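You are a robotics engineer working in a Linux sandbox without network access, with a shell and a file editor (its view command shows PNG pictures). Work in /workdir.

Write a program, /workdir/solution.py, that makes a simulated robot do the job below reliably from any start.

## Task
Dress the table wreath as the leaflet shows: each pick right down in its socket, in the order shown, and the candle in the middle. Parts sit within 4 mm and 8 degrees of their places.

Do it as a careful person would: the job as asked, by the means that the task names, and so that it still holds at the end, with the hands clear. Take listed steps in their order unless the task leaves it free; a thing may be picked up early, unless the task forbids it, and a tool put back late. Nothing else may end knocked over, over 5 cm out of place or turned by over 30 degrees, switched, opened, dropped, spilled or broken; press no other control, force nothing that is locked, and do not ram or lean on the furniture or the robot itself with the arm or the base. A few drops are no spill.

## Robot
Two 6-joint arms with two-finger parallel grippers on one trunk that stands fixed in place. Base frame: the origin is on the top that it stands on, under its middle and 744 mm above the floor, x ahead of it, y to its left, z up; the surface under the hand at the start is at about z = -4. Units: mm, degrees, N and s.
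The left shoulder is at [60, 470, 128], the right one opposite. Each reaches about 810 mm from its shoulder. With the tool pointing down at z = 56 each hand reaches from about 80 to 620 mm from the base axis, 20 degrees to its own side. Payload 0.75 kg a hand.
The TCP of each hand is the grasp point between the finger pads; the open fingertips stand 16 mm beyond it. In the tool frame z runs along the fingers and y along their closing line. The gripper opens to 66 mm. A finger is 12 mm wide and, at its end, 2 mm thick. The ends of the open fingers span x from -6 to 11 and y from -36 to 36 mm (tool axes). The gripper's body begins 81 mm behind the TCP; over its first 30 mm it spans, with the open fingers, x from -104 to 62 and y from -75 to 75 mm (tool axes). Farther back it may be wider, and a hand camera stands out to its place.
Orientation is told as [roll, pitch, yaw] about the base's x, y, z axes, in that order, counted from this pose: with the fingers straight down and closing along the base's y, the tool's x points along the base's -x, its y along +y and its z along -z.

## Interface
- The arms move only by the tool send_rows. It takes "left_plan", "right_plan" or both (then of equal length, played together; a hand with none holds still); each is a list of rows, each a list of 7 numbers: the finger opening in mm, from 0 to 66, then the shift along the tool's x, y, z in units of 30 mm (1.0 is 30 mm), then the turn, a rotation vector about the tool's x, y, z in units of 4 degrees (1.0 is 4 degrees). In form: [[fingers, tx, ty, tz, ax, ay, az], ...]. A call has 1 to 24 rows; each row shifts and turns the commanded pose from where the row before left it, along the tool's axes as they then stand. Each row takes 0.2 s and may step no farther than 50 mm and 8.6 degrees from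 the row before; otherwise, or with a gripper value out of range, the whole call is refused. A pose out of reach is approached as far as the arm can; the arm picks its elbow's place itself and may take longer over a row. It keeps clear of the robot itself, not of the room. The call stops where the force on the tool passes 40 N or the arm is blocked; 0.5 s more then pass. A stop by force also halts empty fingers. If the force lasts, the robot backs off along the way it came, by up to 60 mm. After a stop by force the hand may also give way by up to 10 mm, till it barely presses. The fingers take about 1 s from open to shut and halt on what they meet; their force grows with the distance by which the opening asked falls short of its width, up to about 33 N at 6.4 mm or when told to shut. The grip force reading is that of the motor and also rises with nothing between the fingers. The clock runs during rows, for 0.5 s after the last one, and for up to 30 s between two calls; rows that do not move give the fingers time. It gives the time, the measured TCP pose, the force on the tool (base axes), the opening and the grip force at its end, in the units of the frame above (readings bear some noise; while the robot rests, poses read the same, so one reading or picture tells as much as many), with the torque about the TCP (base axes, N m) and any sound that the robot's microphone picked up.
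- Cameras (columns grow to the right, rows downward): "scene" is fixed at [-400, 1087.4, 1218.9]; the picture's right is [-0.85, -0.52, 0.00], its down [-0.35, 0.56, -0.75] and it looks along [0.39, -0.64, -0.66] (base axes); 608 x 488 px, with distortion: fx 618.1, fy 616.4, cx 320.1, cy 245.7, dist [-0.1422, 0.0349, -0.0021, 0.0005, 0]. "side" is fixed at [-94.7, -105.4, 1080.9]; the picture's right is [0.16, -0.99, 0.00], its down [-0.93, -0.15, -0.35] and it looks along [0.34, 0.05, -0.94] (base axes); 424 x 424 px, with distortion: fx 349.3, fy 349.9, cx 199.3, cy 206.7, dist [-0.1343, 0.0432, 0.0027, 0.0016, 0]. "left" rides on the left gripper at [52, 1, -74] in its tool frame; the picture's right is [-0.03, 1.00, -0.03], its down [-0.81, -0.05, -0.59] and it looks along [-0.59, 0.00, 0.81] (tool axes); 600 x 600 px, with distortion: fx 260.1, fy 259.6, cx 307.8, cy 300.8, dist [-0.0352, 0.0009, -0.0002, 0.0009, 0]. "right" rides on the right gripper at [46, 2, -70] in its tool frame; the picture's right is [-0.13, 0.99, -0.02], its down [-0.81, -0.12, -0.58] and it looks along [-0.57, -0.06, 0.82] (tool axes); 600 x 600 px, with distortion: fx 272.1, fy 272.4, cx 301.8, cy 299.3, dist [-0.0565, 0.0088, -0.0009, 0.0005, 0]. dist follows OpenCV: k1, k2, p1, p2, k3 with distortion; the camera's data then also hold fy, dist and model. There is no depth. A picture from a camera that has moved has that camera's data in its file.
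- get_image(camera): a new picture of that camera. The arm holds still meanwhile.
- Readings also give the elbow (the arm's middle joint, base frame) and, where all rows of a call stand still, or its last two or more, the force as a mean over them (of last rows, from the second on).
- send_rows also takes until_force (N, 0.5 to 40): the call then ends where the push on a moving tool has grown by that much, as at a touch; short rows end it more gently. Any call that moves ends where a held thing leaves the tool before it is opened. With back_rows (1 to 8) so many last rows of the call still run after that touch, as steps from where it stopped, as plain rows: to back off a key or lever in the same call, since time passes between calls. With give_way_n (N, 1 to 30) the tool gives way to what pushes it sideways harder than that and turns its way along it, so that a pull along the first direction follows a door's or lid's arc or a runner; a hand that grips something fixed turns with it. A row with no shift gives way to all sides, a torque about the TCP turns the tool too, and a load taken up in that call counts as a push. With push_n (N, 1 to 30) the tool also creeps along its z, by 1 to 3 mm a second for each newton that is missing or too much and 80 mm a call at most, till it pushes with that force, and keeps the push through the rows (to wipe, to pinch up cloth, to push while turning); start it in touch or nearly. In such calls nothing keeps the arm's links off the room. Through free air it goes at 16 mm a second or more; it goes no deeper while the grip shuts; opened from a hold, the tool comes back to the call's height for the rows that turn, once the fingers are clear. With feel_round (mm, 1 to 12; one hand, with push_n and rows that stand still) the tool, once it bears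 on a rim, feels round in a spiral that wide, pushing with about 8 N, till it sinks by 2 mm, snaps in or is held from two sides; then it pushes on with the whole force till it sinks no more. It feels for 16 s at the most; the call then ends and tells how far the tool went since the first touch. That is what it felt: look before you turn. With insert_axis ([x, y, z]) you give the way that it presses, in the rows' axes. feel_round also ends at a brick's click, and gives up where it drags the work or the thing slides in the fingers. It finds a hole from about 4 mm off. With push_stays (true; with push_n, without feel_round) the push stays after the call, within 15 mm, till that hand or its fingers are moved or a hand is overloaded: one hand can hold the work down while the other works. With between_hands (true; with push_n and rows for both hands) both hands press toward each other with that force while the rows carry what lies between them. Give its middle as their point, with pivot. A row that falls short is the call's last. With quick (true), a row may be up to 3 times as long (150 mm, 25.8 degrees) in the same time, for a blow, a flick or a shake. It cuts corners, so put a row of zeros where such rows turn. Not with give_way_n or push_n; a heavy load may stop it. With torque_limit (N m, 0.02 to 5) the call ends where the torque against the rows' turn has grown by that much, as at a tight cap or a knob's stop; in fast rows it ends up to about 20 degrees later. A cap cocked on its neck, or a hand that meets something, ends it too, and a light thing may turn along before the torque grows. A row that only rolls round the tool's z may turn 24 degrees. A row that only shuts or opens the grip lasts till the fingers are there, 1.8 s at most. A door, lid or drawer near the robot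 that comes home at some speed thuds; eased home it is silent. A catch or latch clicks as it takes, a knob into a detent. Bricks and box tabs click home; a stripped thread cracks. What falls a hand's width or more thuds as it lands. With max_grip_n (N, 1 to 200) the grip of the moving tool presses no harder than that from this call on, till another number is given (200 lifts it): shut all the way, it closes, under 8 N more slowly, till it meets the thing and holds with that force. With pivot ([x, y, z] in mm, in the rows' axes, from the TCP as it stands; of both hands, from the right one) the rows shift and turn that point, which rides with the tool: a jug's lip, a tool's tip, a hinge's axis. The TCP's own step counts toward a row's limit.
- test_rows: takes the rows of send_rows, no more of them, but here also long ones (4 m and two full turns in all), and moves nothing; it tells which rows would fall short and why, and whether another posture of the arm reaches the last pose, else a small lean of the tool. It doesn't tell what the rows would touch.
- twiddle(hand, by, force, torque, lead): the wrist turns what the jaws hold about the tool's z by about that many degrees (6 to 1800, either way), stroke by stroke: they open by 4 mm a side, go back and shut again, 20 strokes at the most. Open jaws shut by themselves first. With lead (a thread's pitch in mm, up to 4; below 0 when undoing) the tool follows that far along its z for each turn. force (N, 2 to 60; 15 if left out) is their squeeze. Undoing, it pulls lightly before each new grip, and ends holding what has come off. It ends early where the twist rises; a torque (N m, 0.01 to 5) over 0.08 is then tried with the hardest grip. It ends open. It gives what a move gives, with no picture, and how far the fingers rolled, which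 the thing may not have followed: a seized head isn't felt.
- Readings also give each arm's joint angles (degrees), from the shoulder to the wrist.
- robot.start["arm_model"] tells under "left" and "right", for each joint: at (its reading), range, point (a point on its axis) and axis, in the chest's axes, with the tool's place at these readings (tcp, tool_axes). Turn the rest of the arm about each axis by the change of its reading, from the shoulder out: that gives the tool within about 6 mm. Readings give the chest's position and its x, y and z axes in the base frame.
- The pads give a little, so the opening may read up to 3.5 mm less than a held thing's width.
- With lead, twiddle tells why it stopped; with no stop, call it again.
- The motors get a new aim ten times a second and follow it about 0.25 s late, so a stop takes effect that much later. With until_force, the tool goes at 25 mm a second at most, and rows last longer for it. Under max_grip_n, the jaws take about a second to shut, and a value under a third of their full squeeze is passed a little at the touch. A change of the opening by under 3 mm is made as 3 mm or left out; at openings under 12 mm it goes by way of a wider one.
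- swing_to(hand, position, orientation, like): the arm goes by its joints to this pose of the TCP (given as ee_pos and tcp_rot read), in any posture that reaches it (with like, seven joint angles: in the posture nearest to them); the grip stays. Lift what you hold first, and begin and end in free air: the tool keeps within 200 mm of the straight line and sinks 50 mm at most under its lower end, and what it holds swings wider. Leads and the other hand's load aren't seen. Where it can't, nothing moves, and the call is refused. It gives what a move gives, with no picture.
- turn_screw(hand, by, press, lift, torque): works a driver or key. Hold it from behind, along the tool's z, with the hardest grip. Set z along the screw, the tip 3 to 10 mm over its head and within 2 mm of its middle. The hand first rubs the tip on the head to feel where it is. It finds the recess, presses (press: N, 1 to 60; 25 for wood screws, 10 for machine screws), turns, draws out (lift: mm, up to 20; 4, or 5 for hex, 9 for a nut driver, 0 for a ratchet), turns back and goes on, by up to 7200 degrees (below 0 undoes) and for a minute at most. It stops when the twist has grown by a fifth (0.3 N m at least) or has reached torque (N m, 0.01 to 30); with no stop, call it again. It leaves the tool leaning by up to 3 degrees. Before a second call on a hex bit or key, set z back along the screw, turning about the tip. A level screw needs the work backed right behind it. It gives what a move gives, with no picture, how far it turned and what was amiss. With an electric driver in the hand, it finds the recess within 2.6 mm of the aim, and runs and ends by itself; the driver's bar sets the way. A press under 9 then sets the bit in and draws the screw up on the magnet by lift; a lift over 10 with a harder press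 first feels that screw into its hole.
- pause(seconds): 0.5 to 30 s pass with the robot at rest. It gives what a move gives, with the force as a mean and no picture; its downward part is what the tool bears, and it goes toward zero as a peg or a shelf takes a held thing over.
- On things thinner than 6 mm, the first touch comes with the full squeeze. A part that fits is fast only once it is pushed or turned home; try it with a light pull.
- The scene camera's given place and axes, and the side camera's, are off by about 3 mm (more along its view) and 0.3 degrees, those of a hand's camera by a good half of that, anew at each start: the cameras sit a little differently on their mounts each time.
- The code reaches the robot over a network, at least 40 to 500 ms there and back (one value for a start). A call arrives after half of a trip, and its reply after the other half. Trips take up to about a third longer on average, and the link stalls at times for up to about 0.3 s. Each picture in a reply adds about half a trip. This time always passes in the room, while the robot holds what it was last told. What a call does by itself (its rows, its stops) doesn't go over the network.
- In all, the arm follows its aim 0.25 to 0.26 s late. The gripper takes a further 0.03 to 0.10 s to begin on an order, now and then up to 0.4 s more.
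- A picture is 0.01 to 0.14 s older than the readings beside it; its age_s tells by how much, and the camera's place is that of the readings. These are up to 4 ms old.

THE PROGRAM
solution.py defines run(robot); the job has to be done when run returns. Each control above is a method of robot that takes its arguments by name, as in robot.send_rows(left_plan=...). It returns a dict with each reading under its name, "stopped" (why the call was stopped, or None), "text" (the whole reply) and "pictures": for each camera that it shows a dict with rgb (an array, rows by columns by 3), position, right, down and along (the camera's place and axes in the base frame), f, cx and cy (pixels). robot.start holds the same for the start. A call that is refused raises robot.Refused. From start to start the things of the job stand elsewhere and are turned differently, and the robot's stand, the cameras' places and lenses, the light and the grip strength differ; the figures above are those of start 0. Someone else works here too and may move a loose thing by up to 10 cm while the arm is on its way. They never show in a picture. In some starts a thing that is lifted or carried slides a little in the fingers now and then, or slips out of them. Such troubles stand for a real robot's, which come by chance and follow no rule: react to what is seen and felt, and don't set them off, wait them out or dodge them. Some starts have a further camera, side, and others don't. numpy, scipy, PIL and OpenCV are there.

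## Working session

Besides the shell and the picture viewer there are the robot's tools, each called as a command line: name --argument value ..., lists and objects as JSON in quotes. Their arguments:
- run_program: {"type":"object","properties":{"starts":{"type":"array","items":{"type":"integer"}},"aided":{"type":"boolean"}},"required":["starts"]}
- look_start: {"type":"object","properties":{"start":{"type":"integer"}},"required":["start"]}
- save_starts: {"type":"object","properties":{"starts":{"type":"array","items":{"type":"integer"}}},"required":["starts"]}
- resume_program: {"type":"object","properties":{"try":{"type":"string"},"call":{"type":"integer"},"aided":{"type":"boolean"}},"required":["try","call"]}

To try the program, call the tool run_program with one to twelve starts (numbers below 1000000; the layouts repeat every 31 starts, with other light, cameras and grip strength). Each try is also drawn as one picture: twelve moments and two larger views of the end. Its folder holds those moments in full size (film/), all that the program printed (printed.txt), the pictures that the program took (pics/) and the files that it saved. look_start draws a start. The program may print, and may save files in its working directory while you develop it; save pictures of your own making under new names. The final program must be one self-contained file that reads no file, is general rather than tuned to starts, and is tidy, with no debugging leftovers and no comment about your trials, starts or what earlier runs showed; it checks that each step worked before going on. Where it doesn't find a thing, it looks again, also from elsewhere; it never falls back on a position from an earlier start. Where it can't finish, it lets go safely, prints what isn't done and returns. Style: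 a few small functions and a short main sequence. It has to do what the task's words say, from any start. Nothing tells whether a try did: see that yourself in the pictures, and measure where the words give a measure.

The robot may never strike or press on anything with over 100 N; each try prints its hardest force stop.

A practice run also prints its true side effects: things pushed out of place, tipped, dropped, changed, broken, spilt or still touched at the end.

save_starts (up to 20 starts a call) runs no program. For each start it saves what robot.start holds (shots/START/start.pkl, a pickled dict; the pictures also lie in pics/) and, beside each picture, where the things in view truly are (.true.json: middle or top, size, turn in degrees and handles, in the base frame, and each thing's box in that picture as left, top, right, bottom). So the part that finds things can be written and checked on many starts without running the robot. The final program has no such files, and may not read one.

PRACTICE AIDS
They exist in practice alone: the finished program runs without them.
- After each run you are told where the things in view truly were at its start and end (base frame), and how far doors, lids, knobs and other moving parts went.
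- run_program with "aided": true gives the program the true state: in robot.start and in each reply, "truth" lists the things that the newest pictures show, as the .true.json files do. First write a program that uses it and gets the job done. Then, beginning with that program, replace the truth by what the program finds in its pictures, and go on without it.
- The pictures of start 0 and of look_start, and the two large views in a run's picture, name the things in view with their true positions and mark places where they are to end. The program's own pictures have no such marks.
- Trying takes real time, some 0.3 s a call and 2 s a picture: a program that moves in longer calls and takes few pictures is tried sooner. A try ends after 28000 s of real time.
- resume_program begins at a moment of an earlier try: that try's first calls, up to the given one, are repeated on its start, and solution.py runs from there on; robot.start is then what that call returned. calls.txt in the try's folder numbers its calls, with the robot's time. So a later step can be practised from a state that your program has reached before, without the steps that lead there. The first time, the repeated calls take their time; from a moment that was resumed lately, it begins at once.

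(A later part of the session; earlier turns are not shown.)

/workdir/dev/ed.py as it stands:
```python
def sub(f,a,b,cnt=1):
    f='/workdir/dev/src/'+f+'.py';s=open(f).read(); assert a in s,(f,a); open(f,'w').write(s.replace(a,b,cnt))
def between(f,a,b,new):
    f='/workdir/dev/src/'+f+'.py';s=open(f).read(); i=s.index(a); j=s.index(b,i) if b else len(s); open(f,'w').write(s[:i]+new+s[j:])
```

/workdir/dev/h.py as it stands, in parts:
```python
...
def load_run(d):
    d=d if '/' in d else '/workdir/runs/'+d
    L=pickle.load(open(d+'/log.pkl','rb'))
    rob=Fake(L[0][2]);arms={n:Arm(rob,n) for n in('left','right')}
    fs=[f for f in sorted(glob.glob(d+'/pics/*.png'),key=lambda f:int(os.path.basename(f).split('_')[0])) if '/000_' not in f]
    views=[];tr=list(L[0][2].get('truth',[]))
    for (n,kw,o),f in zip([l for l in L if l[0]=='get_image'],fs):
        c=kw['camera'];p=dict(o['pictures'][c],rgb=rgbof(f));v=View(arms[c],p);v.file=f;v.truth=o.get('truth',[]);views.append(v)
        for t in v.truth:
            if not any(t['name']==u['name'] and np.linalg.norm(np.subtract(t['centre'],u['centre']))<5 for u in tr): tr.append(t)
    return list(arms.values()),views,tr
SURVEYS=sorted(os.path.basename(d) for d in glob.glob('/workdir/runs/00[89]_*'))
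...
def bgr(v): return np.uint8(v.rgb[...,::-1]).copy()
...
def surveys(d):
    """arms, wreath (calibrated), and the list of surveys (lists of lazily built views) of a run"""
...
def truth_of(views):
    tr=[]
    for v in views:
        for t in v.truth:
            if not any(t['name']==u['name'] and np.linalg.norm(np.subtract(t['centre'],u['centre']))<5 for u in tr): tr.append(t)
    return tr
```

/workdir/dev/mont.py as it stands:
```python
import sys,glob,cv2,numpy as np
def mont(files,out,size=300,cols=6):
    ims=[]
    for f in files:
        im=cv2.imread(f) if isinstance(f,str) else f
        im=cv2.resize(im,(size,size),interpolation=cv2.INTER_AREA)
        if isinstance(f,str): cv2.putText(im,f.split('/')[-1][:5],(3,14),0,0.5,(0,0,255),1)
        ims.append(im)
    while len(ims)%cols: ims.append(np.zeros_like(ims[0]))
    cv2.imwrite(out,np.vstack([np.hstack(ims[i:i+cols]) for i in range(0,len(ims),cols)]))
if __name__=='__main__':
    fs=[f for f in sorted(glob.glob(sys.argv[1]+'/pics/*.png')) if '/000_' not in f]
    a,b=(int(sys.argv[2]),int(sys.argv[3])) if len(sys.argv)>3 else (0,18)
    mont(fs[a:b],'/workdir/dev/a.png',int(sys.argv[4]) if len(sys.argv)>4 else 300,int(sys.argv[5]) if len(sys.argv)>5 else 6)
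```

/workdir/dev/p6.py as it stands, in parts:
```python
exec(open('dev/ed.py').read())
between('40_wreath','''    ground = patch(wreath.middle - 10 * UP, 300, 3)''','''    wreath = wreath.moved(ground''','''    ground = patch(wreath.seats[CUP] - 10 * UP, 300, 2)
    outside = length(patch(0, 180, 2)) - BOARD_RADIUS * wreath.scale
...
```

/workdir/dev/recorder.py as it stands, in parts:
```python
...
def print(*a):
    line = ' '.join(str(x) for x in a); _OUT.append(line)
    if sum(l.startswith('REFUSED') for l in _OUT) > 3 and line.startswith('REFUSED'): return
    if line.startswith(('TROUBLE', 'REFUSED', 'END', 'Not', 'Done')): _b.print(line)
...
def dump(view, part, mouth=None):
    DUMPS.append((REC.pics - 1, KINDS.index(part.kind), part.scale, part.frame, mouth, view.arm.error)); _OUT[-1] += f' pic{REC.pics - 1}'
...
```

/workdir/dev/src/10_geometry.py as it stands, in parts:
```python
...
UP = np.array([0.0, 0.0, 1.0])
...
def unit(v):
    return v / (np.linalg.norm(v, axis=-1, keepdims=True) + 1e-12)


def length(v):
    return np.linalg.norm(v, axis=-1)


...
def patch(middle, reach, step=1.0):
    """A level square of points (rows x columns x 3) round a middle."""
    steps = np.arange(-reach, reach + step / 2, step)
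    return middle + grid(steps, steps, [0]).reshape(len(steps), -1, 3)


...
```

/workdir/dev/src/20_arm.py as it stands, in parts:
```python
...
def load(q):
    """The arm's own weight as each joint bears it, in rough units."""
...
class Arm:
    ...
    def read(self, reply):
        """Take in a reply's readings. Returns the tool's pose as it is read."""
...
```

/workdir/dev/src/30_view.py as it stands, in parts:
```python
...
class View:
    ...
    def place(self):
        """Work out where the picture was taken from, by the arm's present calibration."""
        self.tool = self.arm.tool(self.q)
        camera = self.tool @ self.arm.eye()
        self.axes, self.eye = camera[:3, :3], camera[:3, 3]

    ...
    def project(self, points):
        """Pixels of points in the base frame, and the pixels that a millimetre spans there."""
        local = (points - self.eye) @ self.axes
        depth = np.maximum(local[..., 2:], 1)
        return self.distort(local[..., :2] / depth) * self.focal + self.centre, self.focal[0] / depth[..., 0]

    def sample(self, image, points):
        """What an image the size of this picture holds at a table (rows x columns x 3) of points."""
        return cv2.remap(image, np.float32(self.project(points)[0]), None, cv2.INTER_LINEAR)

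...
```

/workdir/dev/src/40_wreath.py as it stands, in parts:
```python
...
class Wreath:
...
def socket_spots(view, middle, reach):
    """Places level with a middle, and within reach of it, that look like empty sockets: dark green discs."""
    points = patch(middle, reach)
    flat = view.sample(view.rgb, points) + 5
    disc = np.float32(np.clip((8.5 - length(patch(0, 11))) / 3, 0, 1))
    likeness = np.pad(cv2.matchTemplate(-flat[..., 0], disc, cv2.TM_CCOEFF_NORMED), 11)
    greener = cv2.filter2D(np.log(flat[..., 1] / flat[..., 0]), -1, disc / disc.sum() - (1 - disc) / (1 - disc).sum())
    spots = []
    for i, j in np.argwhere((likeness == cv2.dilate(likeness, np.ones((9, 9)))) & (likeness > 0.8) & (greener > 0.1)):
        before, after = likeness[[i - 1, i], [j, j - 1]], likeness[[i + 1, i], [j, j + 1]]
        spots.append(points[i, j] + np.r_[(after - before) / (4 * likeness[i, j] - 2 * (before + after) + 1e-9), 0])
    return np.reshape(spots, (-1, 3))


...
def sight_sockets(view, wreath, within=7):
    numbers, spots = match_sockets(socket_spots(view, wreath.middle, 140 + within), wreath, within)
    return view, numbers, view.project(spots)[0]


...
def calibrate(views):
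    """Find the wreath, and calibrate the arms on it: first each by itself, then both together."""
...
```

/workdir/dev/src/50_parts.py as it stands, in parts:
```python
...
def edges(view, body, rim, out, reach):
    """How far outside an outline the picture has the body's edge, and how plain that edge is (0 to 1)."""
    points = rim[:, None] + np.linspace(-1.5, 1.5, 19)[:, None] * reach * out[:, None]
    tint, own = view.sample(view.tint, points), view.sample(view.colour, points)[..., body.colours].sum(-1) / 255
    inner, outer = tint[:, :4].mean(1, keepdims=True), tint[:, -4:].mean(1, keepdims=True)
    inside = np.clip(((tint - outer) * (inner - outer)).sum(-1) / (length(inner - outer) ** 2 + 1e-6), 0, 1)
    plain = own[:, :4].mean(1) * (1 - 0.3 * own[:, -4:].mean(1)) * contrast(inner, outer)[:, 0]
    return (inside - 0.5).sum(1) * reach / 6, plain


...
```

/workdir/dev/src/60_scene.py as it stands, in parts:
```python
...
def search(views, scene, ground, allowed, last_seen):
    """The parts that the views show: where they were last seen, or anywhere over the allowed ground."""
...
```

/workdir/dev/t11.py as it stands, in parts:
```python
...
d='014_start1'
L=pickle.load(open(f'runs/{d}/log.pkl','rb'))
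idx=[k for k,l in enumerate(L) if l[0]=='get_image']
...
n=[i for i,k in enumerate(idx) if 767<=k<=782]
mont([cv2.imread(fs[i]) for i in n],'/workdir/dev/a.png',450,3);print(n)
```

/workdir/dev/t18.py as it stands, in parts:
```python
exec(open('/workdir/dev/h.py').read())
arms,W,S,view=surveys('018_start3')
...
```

```bash
cd /workdir; cat dev/src/70_*; cut -c1-200 runs/019_start82/out.txt | head -90
```

```text
# ---------------------------------------------------------------- planning

Move = namedtuple("Move", "cost arm part grip opening place rests")
SPINS = np.arange(0, 360, 15)
EASY, NEVER = 50, 1e6  # costs


def hand_balls(opening):
    """Balls (x, y, z, radius) that fill the hand; the large ones include a margin."""
    balls = [(50, 0, -80, 20), (35, 0, -102, 22), (-10, 0, -118, 34), (-92, 0, -117, 37), (-62, 0, -117, 34),
             (0, 0, -160, 42), (0, 0, -205, 46)] + [(x, y, -89, 19) for x in (-19, 1) for y in range(-66, 67, 22)]
    for z in (15, 10, 3, -6, -17, -30, -46, -64):
        thick, low, high = (np.interp(z, FINGER[:, 0], column) for column in FINGER.T[1:])
        balls += [(x, side * (opening + thick) / 2, z, 0.58 * thick) for side in (1, -1)
                  for x in np.linspace(low + thick / 2, high - thick / 2, 3 if z > 0 else 2)]
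    return np.array(balls, float)


def along_tool(tool, by):
    return shifted(tool, by * tool[..., :3, 2])


class Room:
    """The room that the scene, but for one part, leaves to a hand that is opened so far."""

    def __init__(self, scene, opening=OPEN, but=None):
        self.tree, self.table, self.balls = scene.obstacles(but), scene.table, hand_balls(opening)

    def gaps(self, arm, q):
        """The room round each ball of the hand and forearm, for many postures."""
        elbow, wrist, tool = arm.true_links(q)
        centres = np.concatenate([carry(tool, self.balls[:, :3]), np.linspace(elbow, wrist, 6, axis=-2)], -2)
        nearest = self.tree.query(centres, eps=0.03, distance_upper_bound=75)[0]
        return np.minimum(nearest, centres[..., 2] - self.table) - np.r_[self.balls[:, 3], [44] * 6]

    def cost(self, arm, stages):
        """How cramped it is for the arm to take each of many tool poses through some stages; NEVER if it can't."""
        tools = np.reshape(stages, (len(stages), -1, 4, 4))
        postures = arm.joints(tools)
        spare, swing = slack(postures).min(0), np.ptp(postures, axis=0).max(-1)
        cost = np.where((spare > 1) & (swing < 45), 4 * np.exp(-abs(spare) / 7) + swing / 20, NEVER)
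        cost += 20 * np.exp(-length(postures[..., None, :] - arm.shunned).min(0) / 20).sum(-1)
        for q, tool in zip(postures, tools):
            if (fine := cost < NEVER).any():
                gaps = self.gaps(arm, q[fine])
                cost[fine] += np.where(gaps.min(-1) > 0.5, 1.5 * np.exp(-abs(gaps) / 3).sum(-1), NEVER)
                local = carry(tool[fine], self.balls[:, :3]) - arm.shoulder
                berth = (length(np.maximum(local, [-np.inf, -np.inf, 0])) - self.balls[:, 3]).min(-1)
                cost[fine] += np.exp((124 - berth) / 6)  # the robot keeps its hand well away from its shoulder
        return cost.reshape(np.shape(stages)[1:-2])

    def taking_cost(self, arm, tools):
        """The cost of coming to tool poses along the fingers and leaving them upward, or the other way round."""
        return self.cost(arm, [along_tool(tools, -back) for back in (0, 15, 35, 60)]
                         + [shifted(tools, up * UP) for up in (20, 50)])


def hold_point(part):
    return (62 if part.kind is CANDLE else part.kind.middle) * part.scale * UP


def placing_grips(part):
    """Tool poses in a part's frame (styles x spins) that let the camera see its foot, and what each costs."""
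    lean, back = grid([27, 33, 39, 46, 54, 62], [1, 6]).T[..., None]
    return along_tool(leaning(hold_point(part), SPINS, lean), -back[..., None]), abs(lean - 34) / 8 + back / 3


def any_grips(part):
    """Batches of tool poses in a part's frame that come at it from above at random, and what each costs."""
    heading, lean, spin, back = RANDOM.uniform(0, [360, 60, 360, 8], (300, 12, 4)).T
    grips = pose(part.frame[:3, :3].T @ turn("ZYZ", heading, 180 - lean, spin), hold_point(part))
    skew = abs(90 - angle_between(grips[..., :3, 1], UP))
    peg_in_way = (skew > (8 if part.kind is CANDLE else 50)) | (grips[..., 2, :3] @ [-0.55, 0, 0.83] > 0.92)
    return along_tool(grips, -back[..., None]), skew ** 2 / 100 + back / 2 + NEVER * peg_in_way


def leaving_poses(frames, grip):
    """Tool poses (frames x spins) that hold a part, with a grip, in each of its frames."""
    return frames[..., None, :, :] @ pose(turn("z", SPINS), [0, 0, 0]) @ grip


def release_frames(scene, places):
    return pose(np.eye(3), scene.wreath.seats[places] + np.where(np.equal(places, CUP), 3, 12)[..., None] * UP)


def resting_frames(scene, part, count):
    """Ways to lay a part down on bare table, well away from everything."""
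    spots = scene.bare[(abs(scene.bare[:, :2] - [290, 0]) < [190, 450]).all(-1)]
    room = np.minimum(scene.obstacles(but=part).query(spots + 20 * UP)[0], 90)
    spots = spots[RANDOM.choice(len(spots), count, p=room ** 8 / (room ** 8).sum())]
    tilts = part.kind.lying * RANDOM.choice([0.7, 0.85, 1, 1, 1, 1.15, 1.3], count)
    axes = turn("ZY", RANDOM.uniform(0, 360, count), tilts)[..., 2]
    parts = [part.about(spot, axis) for spot, axis in zip(spots, axes)]
    return np.array([shifted(laid.frame, (scene.table + 1 - laid.cloud()[:, 2].min()) * UP) for laid in parts])


def options(arms, scene, part, frames, grips, opening):
    """For each of the frames to leave a part in, the cheapest move that does so."""
    best = [Move(NEVER, None, part, None, opening, None, frame[None]) for frame in frames]
    room, (styles, fuss) = Room(scene, opening, but=part), grips(part)
    for arm in arms:
        for style, costs in zip(styles, room.taking_cost(arm, part.frame @ styles) + fuss + (OPEN - opening) / 4):
            if costs.min() < max(move.cost for move in best):
                grip = style[costs.argmin()]
                for k, cost in enumerate(costs.min() + room.taking_cost(arm, leaving_poses(frames, grip)).min(-1)):
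                    if cost < best[k].cost:
                        best[k] = best[k]._replace(cost=cost, arm=arm, grip=grip)
    return best


def price(move):
    return move.cost


def detours(arms, scene, part, goals):
    """Some moves that lay a part down so that a fresh grip takes it to one of its goals."""
    rests, moves = resting_frames(scene, part, 40), []
    for move in sorted((move for opening in part.openings()
                        for move in options(arms, scene, part, rests, any_grips, opening)), key=price):
        if move.cost < NEVER and len(moves) < 10:
            onward = min(map(price, options(arms, scene, part.at(move.rests[0]), goals, placing_grips, OPEN)))
            if onward < EASY / 2:
                topple = abs(angle_between(move.rests[0, :3, 2], UP) - part.kind.lying)
                moves.append(move._replace(cost=EASY + move.cost + onward + topple / 2))
    return moves


def plan(arms, scene, kind):
    """The next move for a kind of part: to its place, or else to where it can be gripped afresh."""
    parts, places = scene.loose(kind), scene.empty(kind)
    if not parts:
        raise Trouble(f"no loose {kind.name} is seen")
    goals = release_frames(scene, places)
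    table = [[min(pair, key=price) for pair in zip(*(options(arms, scene, part, goals, placing_grips, opening)
                                                     for opening in part.openings()))] for part in parts]
    costs = [list(map(price, row)) for row in table]
    print("  costs", np.minimum(costs, 999).round(1).tolist())  #D
    moves = [table[i][j]._replace(place=places[j]) for i, j in zip(*linear_sum_assignment(costs))]
    for tries, part in enumerate(parts * 4):
        if min(map(price, moves)) > EASY * (1 + tries):
            moves += detours(arms, scene, part, goals)
    if min(map(price, moves)) >= NEVER:
        raise Trouble(f"there is no way to take a {kind.name} to its place")
    return min(moves, key=price)


def travel(arm, goal, scene):
    """Swing the arm to a posture, by a way that keeps it and what it holds clear of everything."""
    room = Room(scene, arm.opening)
    if arm.held:
        room.balls = np.vstack([room.balls, np.insert(arm.held.cloud(6), 3, 4, axis=1)])
    wanted = min(room.gaps(arm, np.array([arm.q, goal])).min() - 2, 20)
    routes = []
    for attempt in range(120):
        raised = [arm.q, goal] - np.array([0, 8, 1, 0, 0, 0]) * min(attempt, 3)
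        stops = raised + RANDOM.normal(size=(2, 6)) * np.clip(attempt - 3, 0, 40) / 2
        stops[:, 2] = np.minimum(stops[:, 2], 130)  # folded farther, the hand comes near the shoulder
        stops = [arm.q, *np.clip(stops, *JOINT_RANGE), goal] if attempt else [arm.q, goal]
        path = np.vstack([np.linspace(a, b, 2 + int(abs(b - a).max() / 2)) for a, b in zip(stops, stops[1:])])
        far = np.minimum(abs(path - arm.q).max(-1), abs(path - goal).max(-1))
        routes.append(((room.gaps(arm, path).min(-1) - np.minimum(wanted + far, 25)).min(), stops[1:]))
        if routes[-1][0] > 0:
            break
    spare, stops = max(routes, key=lambda route: route[0])
    if attempt > 3: print("      route", attempt, round(spare, 1), round(wanted, 1))  #D
    if spare < -12:
        raise Trouble("the way is not clear")
    arm.sweep(*stops)
grain -92.97905
  found pumpkin [([360.0, -323.0, 46.0], 1, 0.86), ([98.0, 170.0, 41.0], 2, 0.84), ([607.0, -259.0, 41.0], 0, 0.83)]
  found candle [([80.0, 335.0, 36.0], 0, 0.86)]
  found gourd [([336.0, 192.0, 47.0], 3, 0.8), ([265.0, -254.0, 47.0], 1, 0.79), ([327.0, -444.0, 43.0], 3, 0.63)]
  found pine cone [([281.0, -339.0, 58.0], 3, 0.78), ([326.0, 278.0, 58.0], 2, 0.69), ([406.0, 287.0, 59.0], 6, 0.68)]
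  found heather [([413.0, 198.0, 80.0], 2, 0.66), ([348.0, -235.0, 79.0], 4, 0.65), ([423.0, -220.0, 79.0], 3, 0.64)]
  costs [[2.3, 2.6, 2.3], [1.8, 1.5, 1.5], [1.5, 1.9, 1.5]]
MOVE pumpkin left -> 4 lean 33 cost 1 call 75
    close [ 0.3 -0.4 -0.5] [-0.  0.  1.] 0.79 truth [ 0.7  1.  -0.1] tilt 0 mine 0
      step [ 0.3 -0.1  0.1] 
      step [0.4 0.6 0.4] 
      step [ 0.3 -0.3  0. ] 
      step [ 0.1 -0.4 -0.8] 
    at [-0.1  0.4 -0.2] 0.8
      step [-0.5  0.2 -0.5] 
    gripped 42.15113297883123
      held [ 0.4 -0.3  0.7] [25.3  0.3 42. ] moved [-1.9  0.5  1.9] 0.73 truth [1.3 2.  0.3] tilt 9 mine 8 pic25
      step [-0.2  0.7 -1.8] 
      step [0.  0.1 0.5] 
      step [-0.9  0.  -0.6] 
      follow [4] [0.1 0.4 0. ] 0.0 [0.]
      held [ 0.8 -0.5  0.3] [27.6  0.1 40.5] moved [ 2.3 -0.2 -1.6] 0.61 truth [0.7 0.7 0.7] tilt 2 mine 3 pic26
      step [-0.5 -0.1 -0.3] 
      step [ 0.2  0.1 -0.2] 
      step [0.7 0.1 0.6] 
      step [-0.3  0.3 -0.5] 
      step [-0.2  0.1  0.4] [ 2.  -0.6  2.6]
      step [-0.2 -0.5  0.7] [ 1.  -1.8  3.1]
      step [ 0.  -1.6  2.6] [ 1.2 -1.6  4.2]
      RETRY 3.9 view [-0.03, -0.58, -0.81] pic27
      route 12 2.0 19.5
      held [ 0.3 -0.3  1.3] [24.2  0.4 43.2] moved [-1.1  0.1  1.2] 0.78 truth [1.6 2.3 1.8] tilt 2 mine 1 pic28
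      route 12 7.8 20
      step [ 0.2  0.5 -1.3] 
      step [ 0.5  0.4 -0.6] 
      step [-0.6 -0.5 -0. ] 
      follow [ 4 10] [ 0.2 -0.2  0. ] 0.02 [0.  1.7]
      held [ 0.9 -0.7  0.5] [26.6 -0.6 41.3] moved [ 2.4 -1.  -1.9] 0.6 truth [1.4 0.5 0.4] tilt 2 mine 3 pic29
      step [0.3 0.1 0.2] 
      step [-0.3  0.5 -0.7] 
      step [ 0.1  0.  -0.2] 
      step [ 0.3 -0.2  0.1] 
      step [ 0.5 -0.6  1.1] [ 2.1 -1.6  2.4]
      step [-0.4 -0.4  0.1] [ 0.8 -1.1  3.9]
      step [ 0.4 -0.   0. ] [ 1.7 -0.9  3.8]
      step [0.5 0.2 0.8] [ 1.2 -0.3  3.1]
      step [ 0.2 -0.1  0.4] [ 2.  -0.3  3.2]
      step [-0.1 -0.4 -0.1] [ 1.3 -1.1  2.7]
      step [0.4 0.2 0.9] [ 1.2 -0.7  3.6]
      held [ 0.4 -0.3  1.3] [24.4  0.1 43.2] moved [ 0.2 -0.3 -0.1] 0.68 truth [0.1 1.7 1. ] tilt 2 mine 0 pic30
    left [-0.1  0.2 -0.5] [-0.  -0.1  1. ] 0.72 truth [ 0.2 -0.4 -0.3] tilt 0 mine 4
  costs [[2.3, 2.3], [1.5, 1.5]]
MOVE pumpkin right -> 0 lean 33 cost 2 call 136
    close [-0.2 -0.2  0.5] [-0.  0.  1.] 0.77 truth [-0.2  0.5 -0.9] tilt 0 mine 1
      step [ 0.3 -0.5 -1.5] 
      step [-1.2 -0.7 -1.6] 
      step [ 0.4 -0.  -0.2] 
      step [-0.1 -0.  -0.7] 
    at [-0.5 -0.   0.9] 0.78
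      step [-0.2 -0.1 -0.5] 
    gripped 41.21858578903407
      held [2.2 0.2 0.6] [26.9  1.7 42. ] moved [-1.5  1.8  1.1] 0.78 truth [-1.   1.5  1.3] tilt 15 mine 13 pic35
      step [-0.4  1.1 -0. ] 
      step [-0.2 -0.3 -0.5] 
      step [-0.1  0.7  0.7] 
      follow [0 1 3] [-0.8  0.5  0. ] 0.3 [0.2 1.1 1.4]
      held [2.6 0.  0.4] [26.6  0.2 42.2] moved [-0.3 -1.5  0.2] 0.61 truth [-2.4  1.8  1.9] tilt 2 mine 2 pic36
      step [-0.5  0.1 -0.4] 
      step [0.4 0.7 0. ] 
      step [-0.2 -0.4  0. ] 
      step [0.1 0.2 0.2] 
      step [-0.6 -0.6 -0.7] [0.  1.9 2.9]
      step [-0.2 -0.3  1.4] [-3.7 -7.2  0. ]
      step [ 1.  -0.5  1.7] [-2.3 -7.9  0.9]
      step [1.2 0.  0.6] [1.8 2.1 3.9]
      step [ 0.9 -0.3  0.6] [1.9 1.9 2.3]
      step [ 0.9 -0.5  0.5] [1.1 1.  3.3]
      step [ 0.8 -0.5 -0.2] [2.7 2.3 2.5]
      held [2.4 0.1 0.1] [23.9  0.5 43.3] moved [-3.  -1.2  1.3] 0.71 truth [-2.4  1.3  1.4] tilt 3 mine 4 pic37
    left [0.3 0.6 0.4] [0.1 0.  1. ] 0.74 truth [ 2.2  0.1 -1.2] tilt 3 mine 5
  costs [[2.3]]
MOVE pumpkin right -> 8 lean 33 cost 2 call 178
    close [-0.  -0.6  0. ] [-0.  0.  1.] 0.76 truth [-0.2  2.1  0.1] tilt 0 mine 3
      step [ 0.9 -1.2 -0.3] 
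      step [0.1 0.2 0.5] 
      step [ 0.3 -0.2  0.2] 
      step [-0.2  0.6 -0.4] 
    at [ 0.3 -0.1 -0.2] 0.73
      step [ 0.2  0.2 -0. ] 
    gripped 42.52415185475009
```

```bash
cd /workdir; for s in 82 43 27 8; do echo == $s; grep -E "^MOVE|TROUBLE|RETRY|follow" runs/019_start$s/out.txt | cut -c1-120 | grep -B2 TROUBLE; done
cat > /tmp/f.py <<'E'
exec(open('/workdir/dev/h.py').read())
ims=[]
for run,calls in [('019_start82',[205,786,899,1040]),('019_start43',[998,1231]),('019_start27',[606]),('019_start8',[399,689])]:
    arms,W,S,view=surveys(run)
    L=pickle.load(open(f'/workdir/runs/{run}/log.pkl','rb'))
    P=[k for k,l in enumerate(L) if l[0]=='get_image']
    for c in calls:
        i=max(j for j,k in enumerate(P) if k<c)
        v=view(i);im=bgr(v)
        for u in v.project(W.sockets)[0]: cv2.circle(im,tuple(np.int32(u)),2,(0,0,255),-1)
        sp=socket_spots(v,W.middle,155)
        print(run,c,i,sp)
        cv2.putText(im,f'{run} {i}',(3,24),0,0.8,(0,0,255),2);ims.append(im)
mont(ims,'/workdir/dev/a.png',450,3)
E
python3 /tmp/f.py
```

```text
== 82
      follow [0 1 3] [-0.8  0.5  0. ] 0.3 [0.2 1.1 1.4]
MOVE pumpkin right -> 8 lean 33 cost 2 call 178
TROUBLE 205 the wreath is not where it was
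--
      follow [1 5] [-0.7  1.4  0. ] -0.16 [0.8 0.4]
MOVE gourd right -> 2 lean 33 cost 1 call 398
TROUBLE 408 the gourd is not where it was
--
      follow [5] [0.  0.2 0. ] 0.0 [0.]
MOVE pine cone right -> 1 lean 33 cost 2 call 757
TROUBLE 786 the wreath is not where it was
MOVE pine cone right -> 1 lean 33 cost 4 call 873
TROUBLE 899 the wreath is not where it was
TROUBLE 912 the pine cone did not stay where it was put
MOVE pine cone right -> None lean 107 cost 61 call 987
MOVE pine cone right -> 1 lean 33 cost 5 call 1013
TROUBLE 1040 the wreath is not where it was
MOVE pine cone right -> 1 lean 33 cost 5 call 1125
TROUBLE 1150 the wreath is not where it was
TROUBLE 1163 the pine cone did not stay where it was put
MOVE pine cone right -> None lean 123 cost 65 call 1237
MOVE pine cone left -> 1 lean 46 cost 7 call 1264
TROUBLE 1294 the wreath is not where it was
TROUBLE 1308 the pine cone did not stay where it was put
MOVE pine cone left -> None lean 89 cost 69 call 1384
MOVE pine cone left -> 1 lean 46 cost 12 call 1411
TROUBLE 1439 the wreath is not where it was
TROUBLE 1452 the pine cone did not stay where it was put
MOVE pine cone right -> 1 lean 54 cost 10 call 1526
TROUBLE 1552 the wreath is not where it was
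== 43
MOVE pumpkin left -> 8 lean 33 cost 1 call 75
TROUBLE 81 the pumpkin is not where it was
--
      follow [ 0  2 11] [ 0.8 -0.6  0. ] 0.18 [0.2 0.6 0.1]
MOVE pumpkin right -> None lean 121 cost 69 call 241
TROUBLE 272 the pumpkin did not stay where it was put
TROUBLE 348 no loose pumpkin is seen
--
      follow [3] [-0.8  1.3  0. ] 0.0 [0.]
      RETRY 0.5 view [0.39, -0.4, -0.83] pic199
TROUBLE 998 the wreath is not where it was
TROUBLE 1011 the heather did not stay where it was put
MOVE heather left -> 3 lean 62 cost 26 call 1086
TROUBLE 1100 the heather was missed
MOVE heather left -> None lean 70 cost 65 call 1176
MOVE heather left -> 3 lean 54 cost 8 call 1203
TROUBLE 1231 the wreath is not where it was
TROUBLE 1244 the heather did not stay where it was put
--
      follow [3] [ 0.4 -0.7  0. ] 0.0 [0.]
      RETRY 2.7 view [0.05, 0.69, -0.72] pic287
TROUBLE 1362 the wreath is not where it was
TROUBLE 1375 the heather did not stay where it was put
== 27
MOVE pine cone right -> 9 lean 46 cost 6 call 461
      follow [7 9] [ 1.4 -1.9  0. ] -0.11 [0.9 0.1]
TROUBLE 506 no loose pine cone is seen
MOVE pine cone left -> 1 lean 39 cost 4 call 580
TROUBLE 606 the wreath is not where it was
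--
      follow [ 3 11] [-0.1  0.1  0. ] -0.01 [0.7 0. ]
MOVE heather left -> None lean 106 cost 63 call 914
TROUBLE 946 the heather did not stay where it was put
== 8
      follow [5 6] [0.5 0.1 0. ] -0.42 [0.4 0.1]
MOVE pine cone left -> 9 lean 33 cost 2 call 370
TROUBLE 399 the wreath is not where it was
--
      follow [7] [-0.1 -1.2  0. ] 0.0 [0.]
MOVE heather right -> 3 lean 33 cost 4 call 661
TROUBLE 689 the wreath is not where it was
TROUBLE 702 the heather did not stay where it was put
MOVE heather right -> 3 lean 54 cost 11 call 777
TROUBLE 804 the wreath is not where it was
grain -92.979034
019_start82 205 43 []
019_start82 786 157 []
019_start82 899 185 []
019_start82 1040 217 []
grain -95.740074
019_start43 998 201 []
019_start43 1231 258 []
grain -87.604645
019_start27 606 118 []
grain -105.86021
019_start8 399 75 []
019_start8 689 131 []
```

View /workdir/dev/a.png

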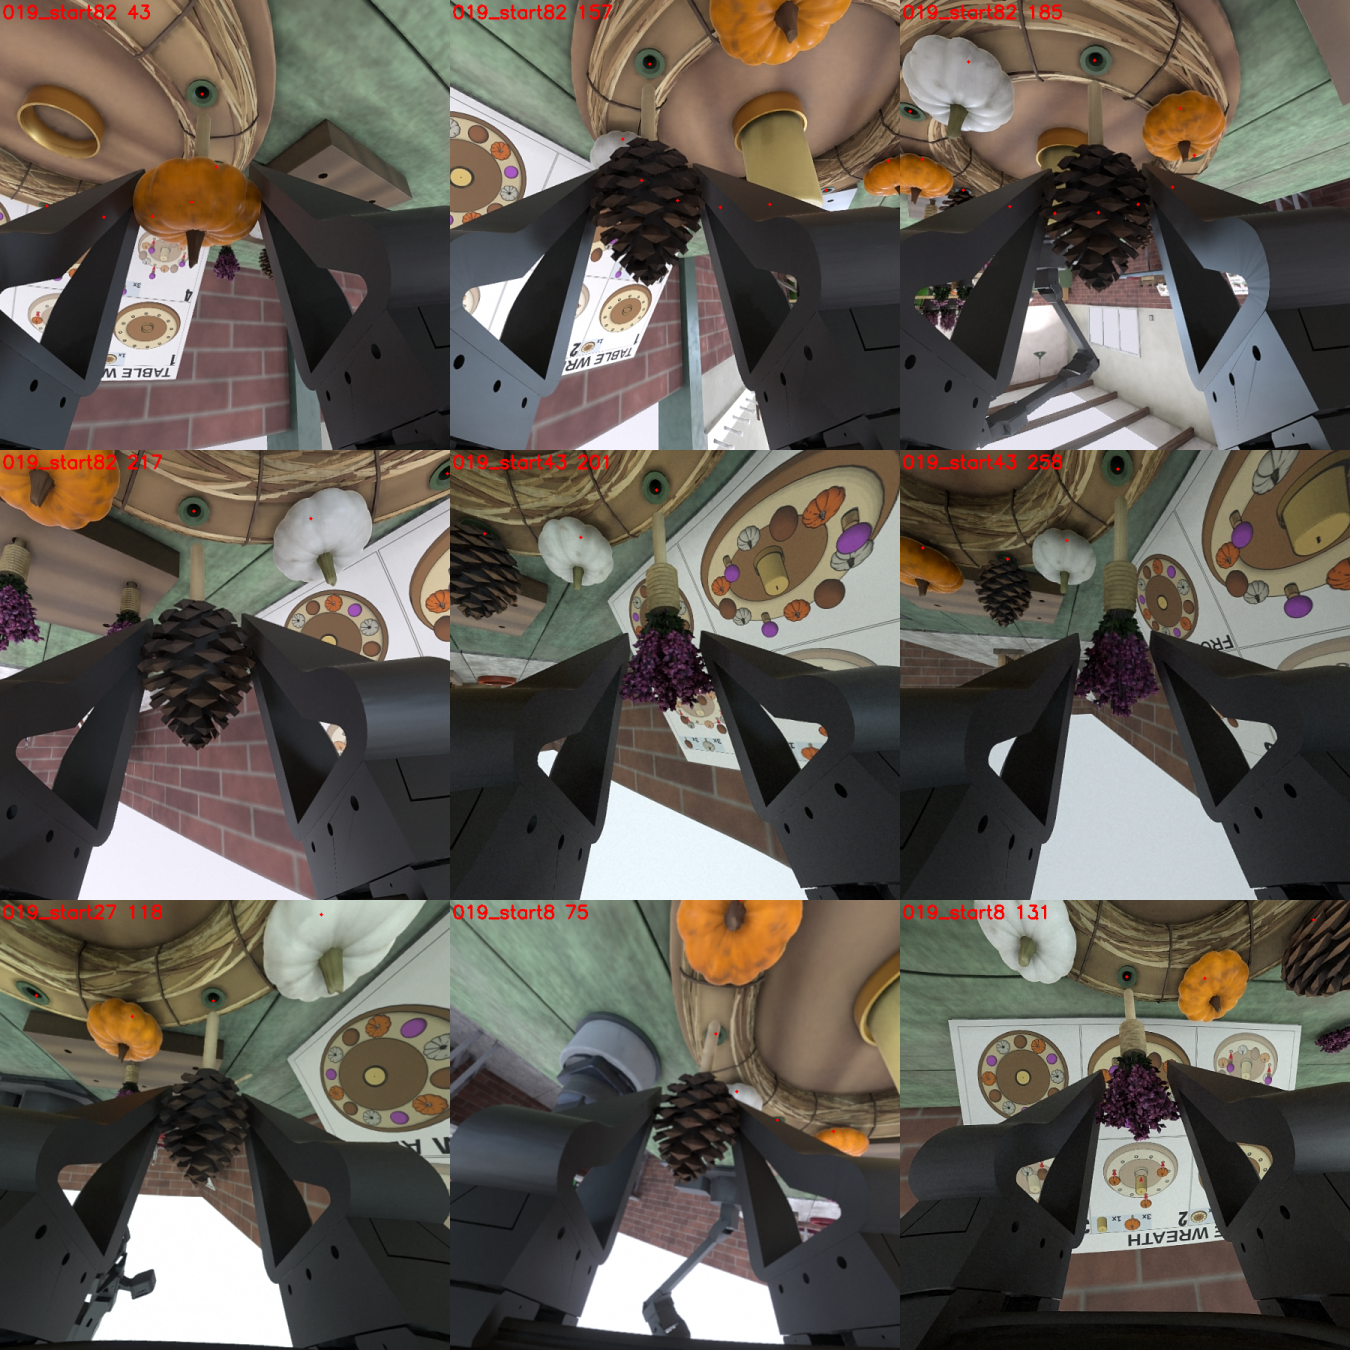

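```bash
cd /workdir; cat > dev/t20.py <<'E'
"""collect rectified patches round the target socket in hover views"""
exec(open('/workdir/dev/h.py').read())
import re
out=[]
for d in sorted(glob.glob('/workdir/runs/01[89]_*')):
    run=os.path.basename(d)
    arms,W,S,view=surveys(run)
    L=pickle.load(open(f'{d}/log.pkl','rb'));P=[k for k,l in enumerate(L) if l[0]=='get_image']
    lines=open(d+'/out.txt').read().split('\n');place=None
    for j,l in enumerate(lines):
        if l.startswith('MOVE'): place=re.search(r'-> (\w+)',l)[1]
        i=None
        if l.strip().startswith('follow') and 'pic' in lines[j+1]: i=int(lines[j+1].split('pic')[-1]);ok=1
        if 'wreath is not where' in l and l.startswith('TROUBLE'): c=int(l.split()[1]);i=max(j for j,k in enumerate(P) if k<c);ok=0
        if i is None or place=='None': continue
        v=view(i);pts=patch(W.middle,155)
        out.append(dict(run=run,i=i,ok=ok,place=int(place),flat=np.uint8(v.sample(v.rgb,pts)),clear=np.uint8(v.sample(v.clear,pts)),W=W.values,eye=v.eye,
           fine=np.uint8(v.sample(v.rgb,patch(W.mouths[int(place)],16,0.25)))))
    print(run,len(out),flush=True)
pickle.dump(out,open('/workdir/dev/hover.pkl','wb'))
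E
time python3 dev/t20.py; cat > /tmp/g.py <<'E'
exec(open('/workdir/dev/h.py').read())
H=pickle.load(open('/workdir/dev/hover.pkl','rb'))
bad=[h for h in H if not h['ok']];good=[h for h in H if h['ok'] and h['place']<12][::8]
ims=[h['fine'][...,::-1].copy() for h in bad+good][:48]
print(len(bad))
mont(ims,'/workdir/dev/a.png',129,8)
E
python3 /tmp/g.py
```

```text
018_start12 31
018_start3 47
018_start32 64
018_start36 86
018_start38 107
018_start51 136
grain -93.34636
019_start15 155
019_start27 171
grain -73.51073
019_start31 191
grain -110.74531
019_start34 211
grain -117.14003
019_start4 227
019_start43 249
019_start8 265
019_start82 286
29
real	1m12.461s
user	1m14.401s
sys	0m2.813s
```

View /workdir/dev/a.png

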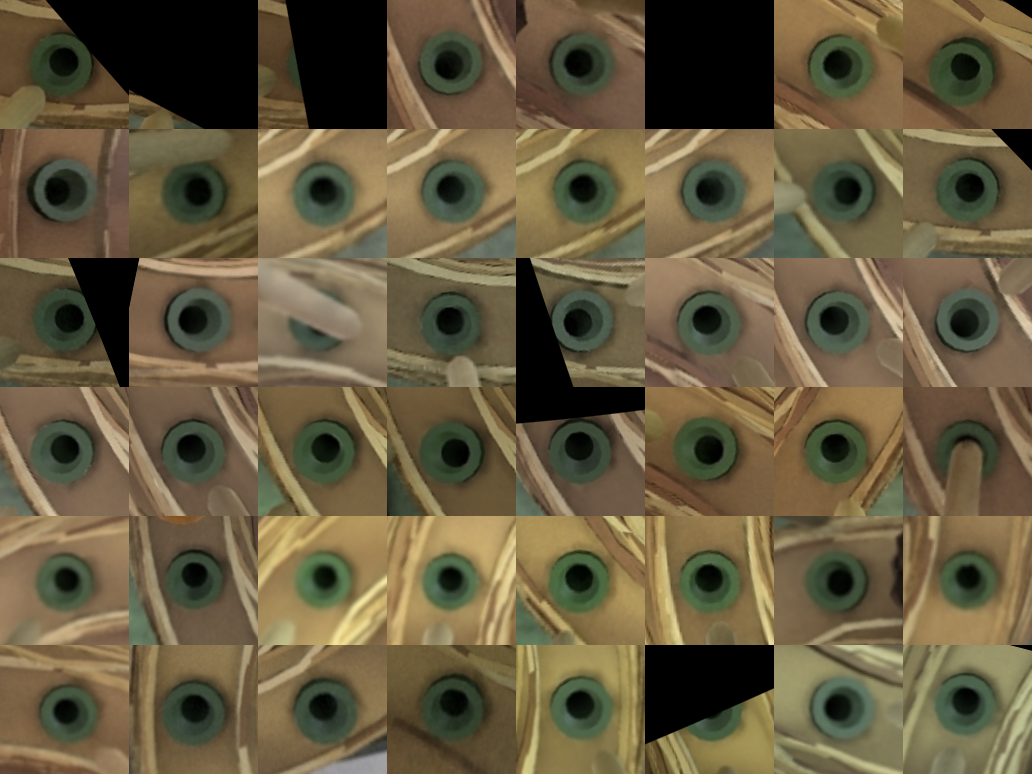

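```bash
cd /workdir; cat > /tmp/g.py <<'E'
exec(open('/workdir/dev/h.py').read())
H=[h for h in pickle.load(open('/workdir/dev/hover.pkl','rb')) if h['place']<12]
def spots(img,points,thr,r=8.5,soft=3):
    disc = np.float32(np.clip((r - length(patch(0, 11))) / soft, 0, 1))
    likeness = np.pad(cv2.matchTemplate(img, disc, cv2.TM_CCOEFF_NORMED), 11)
    greener = cv2.filter2D(img, -1, disc / disc.sum() - (1 - disc) / (1 - disc).sum())
    out=[]
    for i, j in np.argwhere((likeness == cv2.dilate(likeness, np.ones((9, 9)))) & (likeness > thr)):
        before, after = likeness[[i - 1, i], [j, j - 1]], likeness[[i + 1, i], [j, j + 1]]
        out.append(np.r_[points[i, j] + np.r_[(after - before) / (4 * likeness[i, j] - 2 * (before + after) + 1e-9), 0],likeness[i,j],greener[i,j]])
    return np.reshape(out,(-1,5))
F={'red':lambda f:-f[...,0],'ratio':lambda f:(f[...,1]+28)/(f[...,0]+20),'log':lambda f:np.log((f[...,1]+28)/(f[...,0]+20)),'log2':lambda f:np.log((f[...,1]+40)/(f[...,0]+30)),'log3':lambda f:np.log((f[...,1]+13)/(f[...,0]+10))}
for name,fn in F.items():
  for r,soft in [(8.5,3),(8.5,2),(9,3)]:
    rows=[];false=[]
    for h in H:
        W=Wreath(h['W']);s=spots(np.float32(fn(np.float32(h['flat']))),patch(W.middle,155),0.5,r,soft)
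        d=s[:,:3]-W.sockets[h['place']]
        u=unit((W.sockets[h['place']]-h['eye'])*[1,1,0])
        if len(s) and length(d).min()<5:
            k=length(d).argmin();rows.append([d[k]@u,d[k]@np.cross(UP,u),s[k,3],s[k,4]])
        else: rows.append([np.nan,np.nan,0,0])
        far=length(s[:,None,:3]-W.sockets).min(1)>10
        false+=list(s[far,3:])
    rows=np.array(rows);false=np.array(false)
    print(name,r,soft,'along',np.nanmean(rows[:,0]).round(2),np.nanstd(rows[:,0]).round(2),'across',np.nanmean(rows[:,1]).round(2),np.nanstd(rows[:,1]).round(2),'like',np.percentile(rows[:,2],[3,5,8,10,15,25,50]),'contrast',np.percentile(rows[:,3],[8,25,50]),'false',[(false[:,0]>t).sum() for t in(.7,.75,.8,.85,.9)],[((false[:,0]>t)&(false[:,1]>0.2)).sum() for t in(.7,.75,.8,.85,.9)])
E
python3 /tmp/g.py | sed 's/np.int64//g'
```

```text
red 8.5 3 along -0.37 0.69 across 0.23 0.49 like [0.04 0.76 0.77 0.78 0.8  0.82 0.85] contrast [52.58 60.23 67.95] false [(160), (95), (41), (18), (0)] [(160), (95), (41), (18), (0)]
red 8.5 2 along -0.4 0.67 across 0.23 0.49 like [0.04 0.75 0.77 0.78 0.8  0.82 0.85] contrast [53.13 60.22 68.07] false [(141), (72), (34), (7), (0)] [(141), (72), (34), (7), (0)]
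red 9 3 along -0.36 0.68 across 0.24 0.49 like [0.04 0.76 0.79 0.8  0.82 0.83 0.87] contrast [52.18 58.85 66.4 ] false [(169), (90), (40), (11), (1)] [(169), (90), (40), (11), (1)]
ratio 8.5 3 along 0.17 0.6 across 0.09 0.41 like [0.63 0.85 0.92 0.93 0.94 0.94 0.95] contrast [0.29 0.33 0.35] false [(94), (30), (10), (6), (0)] [(7), (3), (0), (0), (0)]
ratio 8.5 2 along 0.16 0.58 across 0.1 0.4 like [0.62 0.85 0.92 0.92 0.93 0.94 0.95] contrast [0.29 0.33 0.35] false [(56), (18), (8), (3), (0)] [(5), (1), (0), (0), (0)]
ratio 9 3 along 0.17 0.59 across 0.1 0.4 like [0.62 0.85 0.92 0.93 0.93 0.94 0.95] contrast [0.28 0.32 0.34] false [(71), (22), (9), (5), (0)] [(6), (2), (0), (0), (0)]
log 8.5 3 along 0.17 0.6 across 0.1 0.41 like [0.63 0.85 0.92 0.93 0.94 0.94 0.96] contrast [0.25 0.3  0.31] false [(85), (26), (10), (6), (0)] [(5), (1), (0), (0), (0)]
log 8.5 2 along 0.17 0.58 across 0.1 0.4 like [0.63 0.86 0.93 0.94 0.94 0.95 0.96] contrast [0.26 0.3  0.32] false [(50), (18), (8), (3), (0)] [(3), (1), (0), (0), (0)]
log 9 3 along 0.17 0.59 across 0.1 0.4 like [0.63 0.86 0.93 0.94 0.94 0.95 0.96] contrast [0.25 0.29 0.31] false [(63), (20), (9), (5), (0)] [(3), (1), (0), (0), (0)]
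log2 8.5 3 along 0.16 0.59 across 0.1 0.41 like [0.66 0.86 0.92 0.93 0.94 0.94 0.96] contrast [0.23 0.27 0.28] false [(97), (29), (11), (6), (0)] [(1), (1), (0), (0), (0)]
log2 8.5 2 along 0.16 0.57 across 0.11 0.4 like [0.66 0.87 0.93 0.94 0.95 0.95 0.96] contrast [0.23 0.27 0.29] false [(49), (17), (7), (4), (0)] [(1), (1), (0), (0), (0)]
log2 9 3 along 0.16 0.58 across 0.1 0.4 like [0.66 0.87 0.94 0.95 0.95 0.96 0.97] contrast [0.22 0.26 0.28] false [(73), (25), (10), (6), (0)] [(1), (1), (0), (0), (0)]
log3 8.5 3 along 0.2 0.58 across 0.09 0.41 like [0.67 0.85 0.92 0.93 0.94 0.94 0.95] contrast [0.27 0.31 0.34] false [(58), (22), (9), (3), (1)] [(3), (1), (0), (0), (0)]
log3 8.5 2 along 0.2 0.57 across 0.1 0.4 like [0.69 0.86 0.93 0.93 0.93 0.94 0.95] contrast [0.27 0.32 0.34] false [(44), (19), (7), (1), (0)] [(2), (1), (0), (0), (0)]
log3 9 3 along 0.2 0.58 across 0.1 0.4 like [0.69 0.86 0.92 0.93 0.94 0.94 0.96] contrast [0.26 0.3  0.33] false [(51), (21), (10), (3), (0)] [(2), (1), (0), (0), (0)]
```

```bash
cd /workdir; cp dev/src/40_wreath.py /tmp/40_old.py; cat > /tmp/e.py <<'E'
exec(open('/workdir/dev/ed.py').read())
sub('40_wreath','''    flat = view.sample(view.rgb, points) + 5
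    disc = np.float32(np.clip((8.5 - length(patch(0, 11))) / 3, 0, 1))
    likeness = np.pad(cv2.matchTemplate(-flat[..., 0], disc, cv2.TM_CCOEFF_NORMED), 11)
    greener = cv2.filter2D(np.log(flat[..., 1] / flat[..., 0]), -1, disc / disc.sum() - (1 - disc) / (1 - disc).sum())
''','''    flat = view.sample(view.rgb, points)
    green = np.log((flat[..., 1] + 28) / (flat[..., 0] + 20))  # the black bore counts as green as the rim
    disc = np.float32(np.clip((8.5 - length(patch(0, 11))) / 2.5, 0, 1))
    likeness = np.pad(cv2.matchTemplate(green, disc, cv2.TM_CCOEFF_NORMED), 11)
    greener = cv2.filter2D(green, -1, disc / disc.sum() - (1 - disc) / (1 - disc).sum())
''')
sub('40_wreath','(likeness > 0.8) & (greener > 0.1)','(likeness > 0.8) & (greener > 0.15)')
E
python3 /tmp/e.py
cat > /tmp/g2.py <<'E'
exec(open('/workdir/dev/h.py').read())
if sys.argv[1]=='old': exec(open('/tmp/40_old.py').read())
for d in SURVEYS[::2]+['019_start82','019_start43','018_start51','018_start38']:
    if d.startswith('01'):
        arms,W,S,view=surveys(d);views=[view(i) for i in range(22)];tr=truth_of(views)
        for a in arms: a.error=np.zeros(21)
        for v in views: v.place()
    else: arms,views,tr=load_run(d)
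    W=calibrate(views);n=0;res=[];false=0
    for v in views:
        v.place();_,num,px=sight_sockets(v,W);n+=len(num);res+=list(length(v.project(W.sockets[num])[0]-px)/v.project(W.sockets[num])[1])
        s=socket_spots(v,np.array([350,0,50.]),340);false+=len(s)-len(num)
    T=[t for t in tr if 'wreath' in t['name']][0]
    print(d,n,false,np.percentile(res,[50,90]),W.middle[:2]-T['centre'][:2],round(W.table-T['foot_top_z'][0],1),round(W.scale,3),round(W.scale/(T['size'][0]/290),3),flush=True)
E
python3 /tmp/g2.py old > /tmp/old.txt & python3 /tmp/g2.py new > /tmp/new.txt; wait; paste -d'\n' /tmp/old.txt /tmp/new.txt
```

```text
008_start0 142 -1 [0.27 0.56] [0.66 2.5 ] -1.0 0.983 1.0
008_start0 134 -4 [0.18 0.34] [0.77 2.6 ] -0.8 0.982 0.999
008_start2 145 -1 [0.35 0.63] [-0.47  1.73] -1.3 1.001 1.001
008_start2 133 0 [0.28 0.55] [-0.72  1.49] -0.7 1.0 1.0
009_start12 129 1 [0.3  0.57] [-1.1  -2.51] -0.3 1.08 1.0
009_start12 134 3 [0.26 0.53] [-1.19 -2.46] -0.1 1.079 1.0
009_start20 140 -1 [0.26 0.61] [4.49 1.33] -0.7 1.074 1.001
009_start20 136 2 [0.22 0.51] [4.36 1.34] -0.5 1.073 1.001
009_start27 132 0 [0.27 0.59] [-2.78 -5.21] 0.2 1.047 1.002
009_start27 118 -2 [0.19 0.48] [-2.96 -5.36] 0.3 1.046 1.001
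009_start7 127 -2 [0.28 0.58] [-6.39  1.96] -0.3 0.974 1.002
009_start7 120 -2 [0.19 0.35] [-6.02  1.72] 0.4 0.974 1.002
019_start82 128 0 [0.19 0.42] [4.36 1.39] -0.7 1.072 1.0
019_start82 136 3 [0.14 0.33] [4.14 1.27] 0.1 1.072 0.999
019_start43 135 0 [0.3  0.64] [-0.82 -2.26] -0.4 1.081 1.002
019_start43 130 1 [0.26 0.54] [-0.82 -2.25] -0.1 1.081 1.002
018_start51 139 0 [0.2  0.53] [4.23 0.71] -0.9 1.073 1.0
018_start51 135 0 [0.15 0.3 ] [3.97 0.55] -0.4 1.072 1.0
018_start38 149 0 [0.32 0.72] [-6.26  2.3 ] -0.8 0.974 1.002
018_start38 133 -3 [0.24 0.57] [-5.86  2.02] 0.0 0.973 1.001
```

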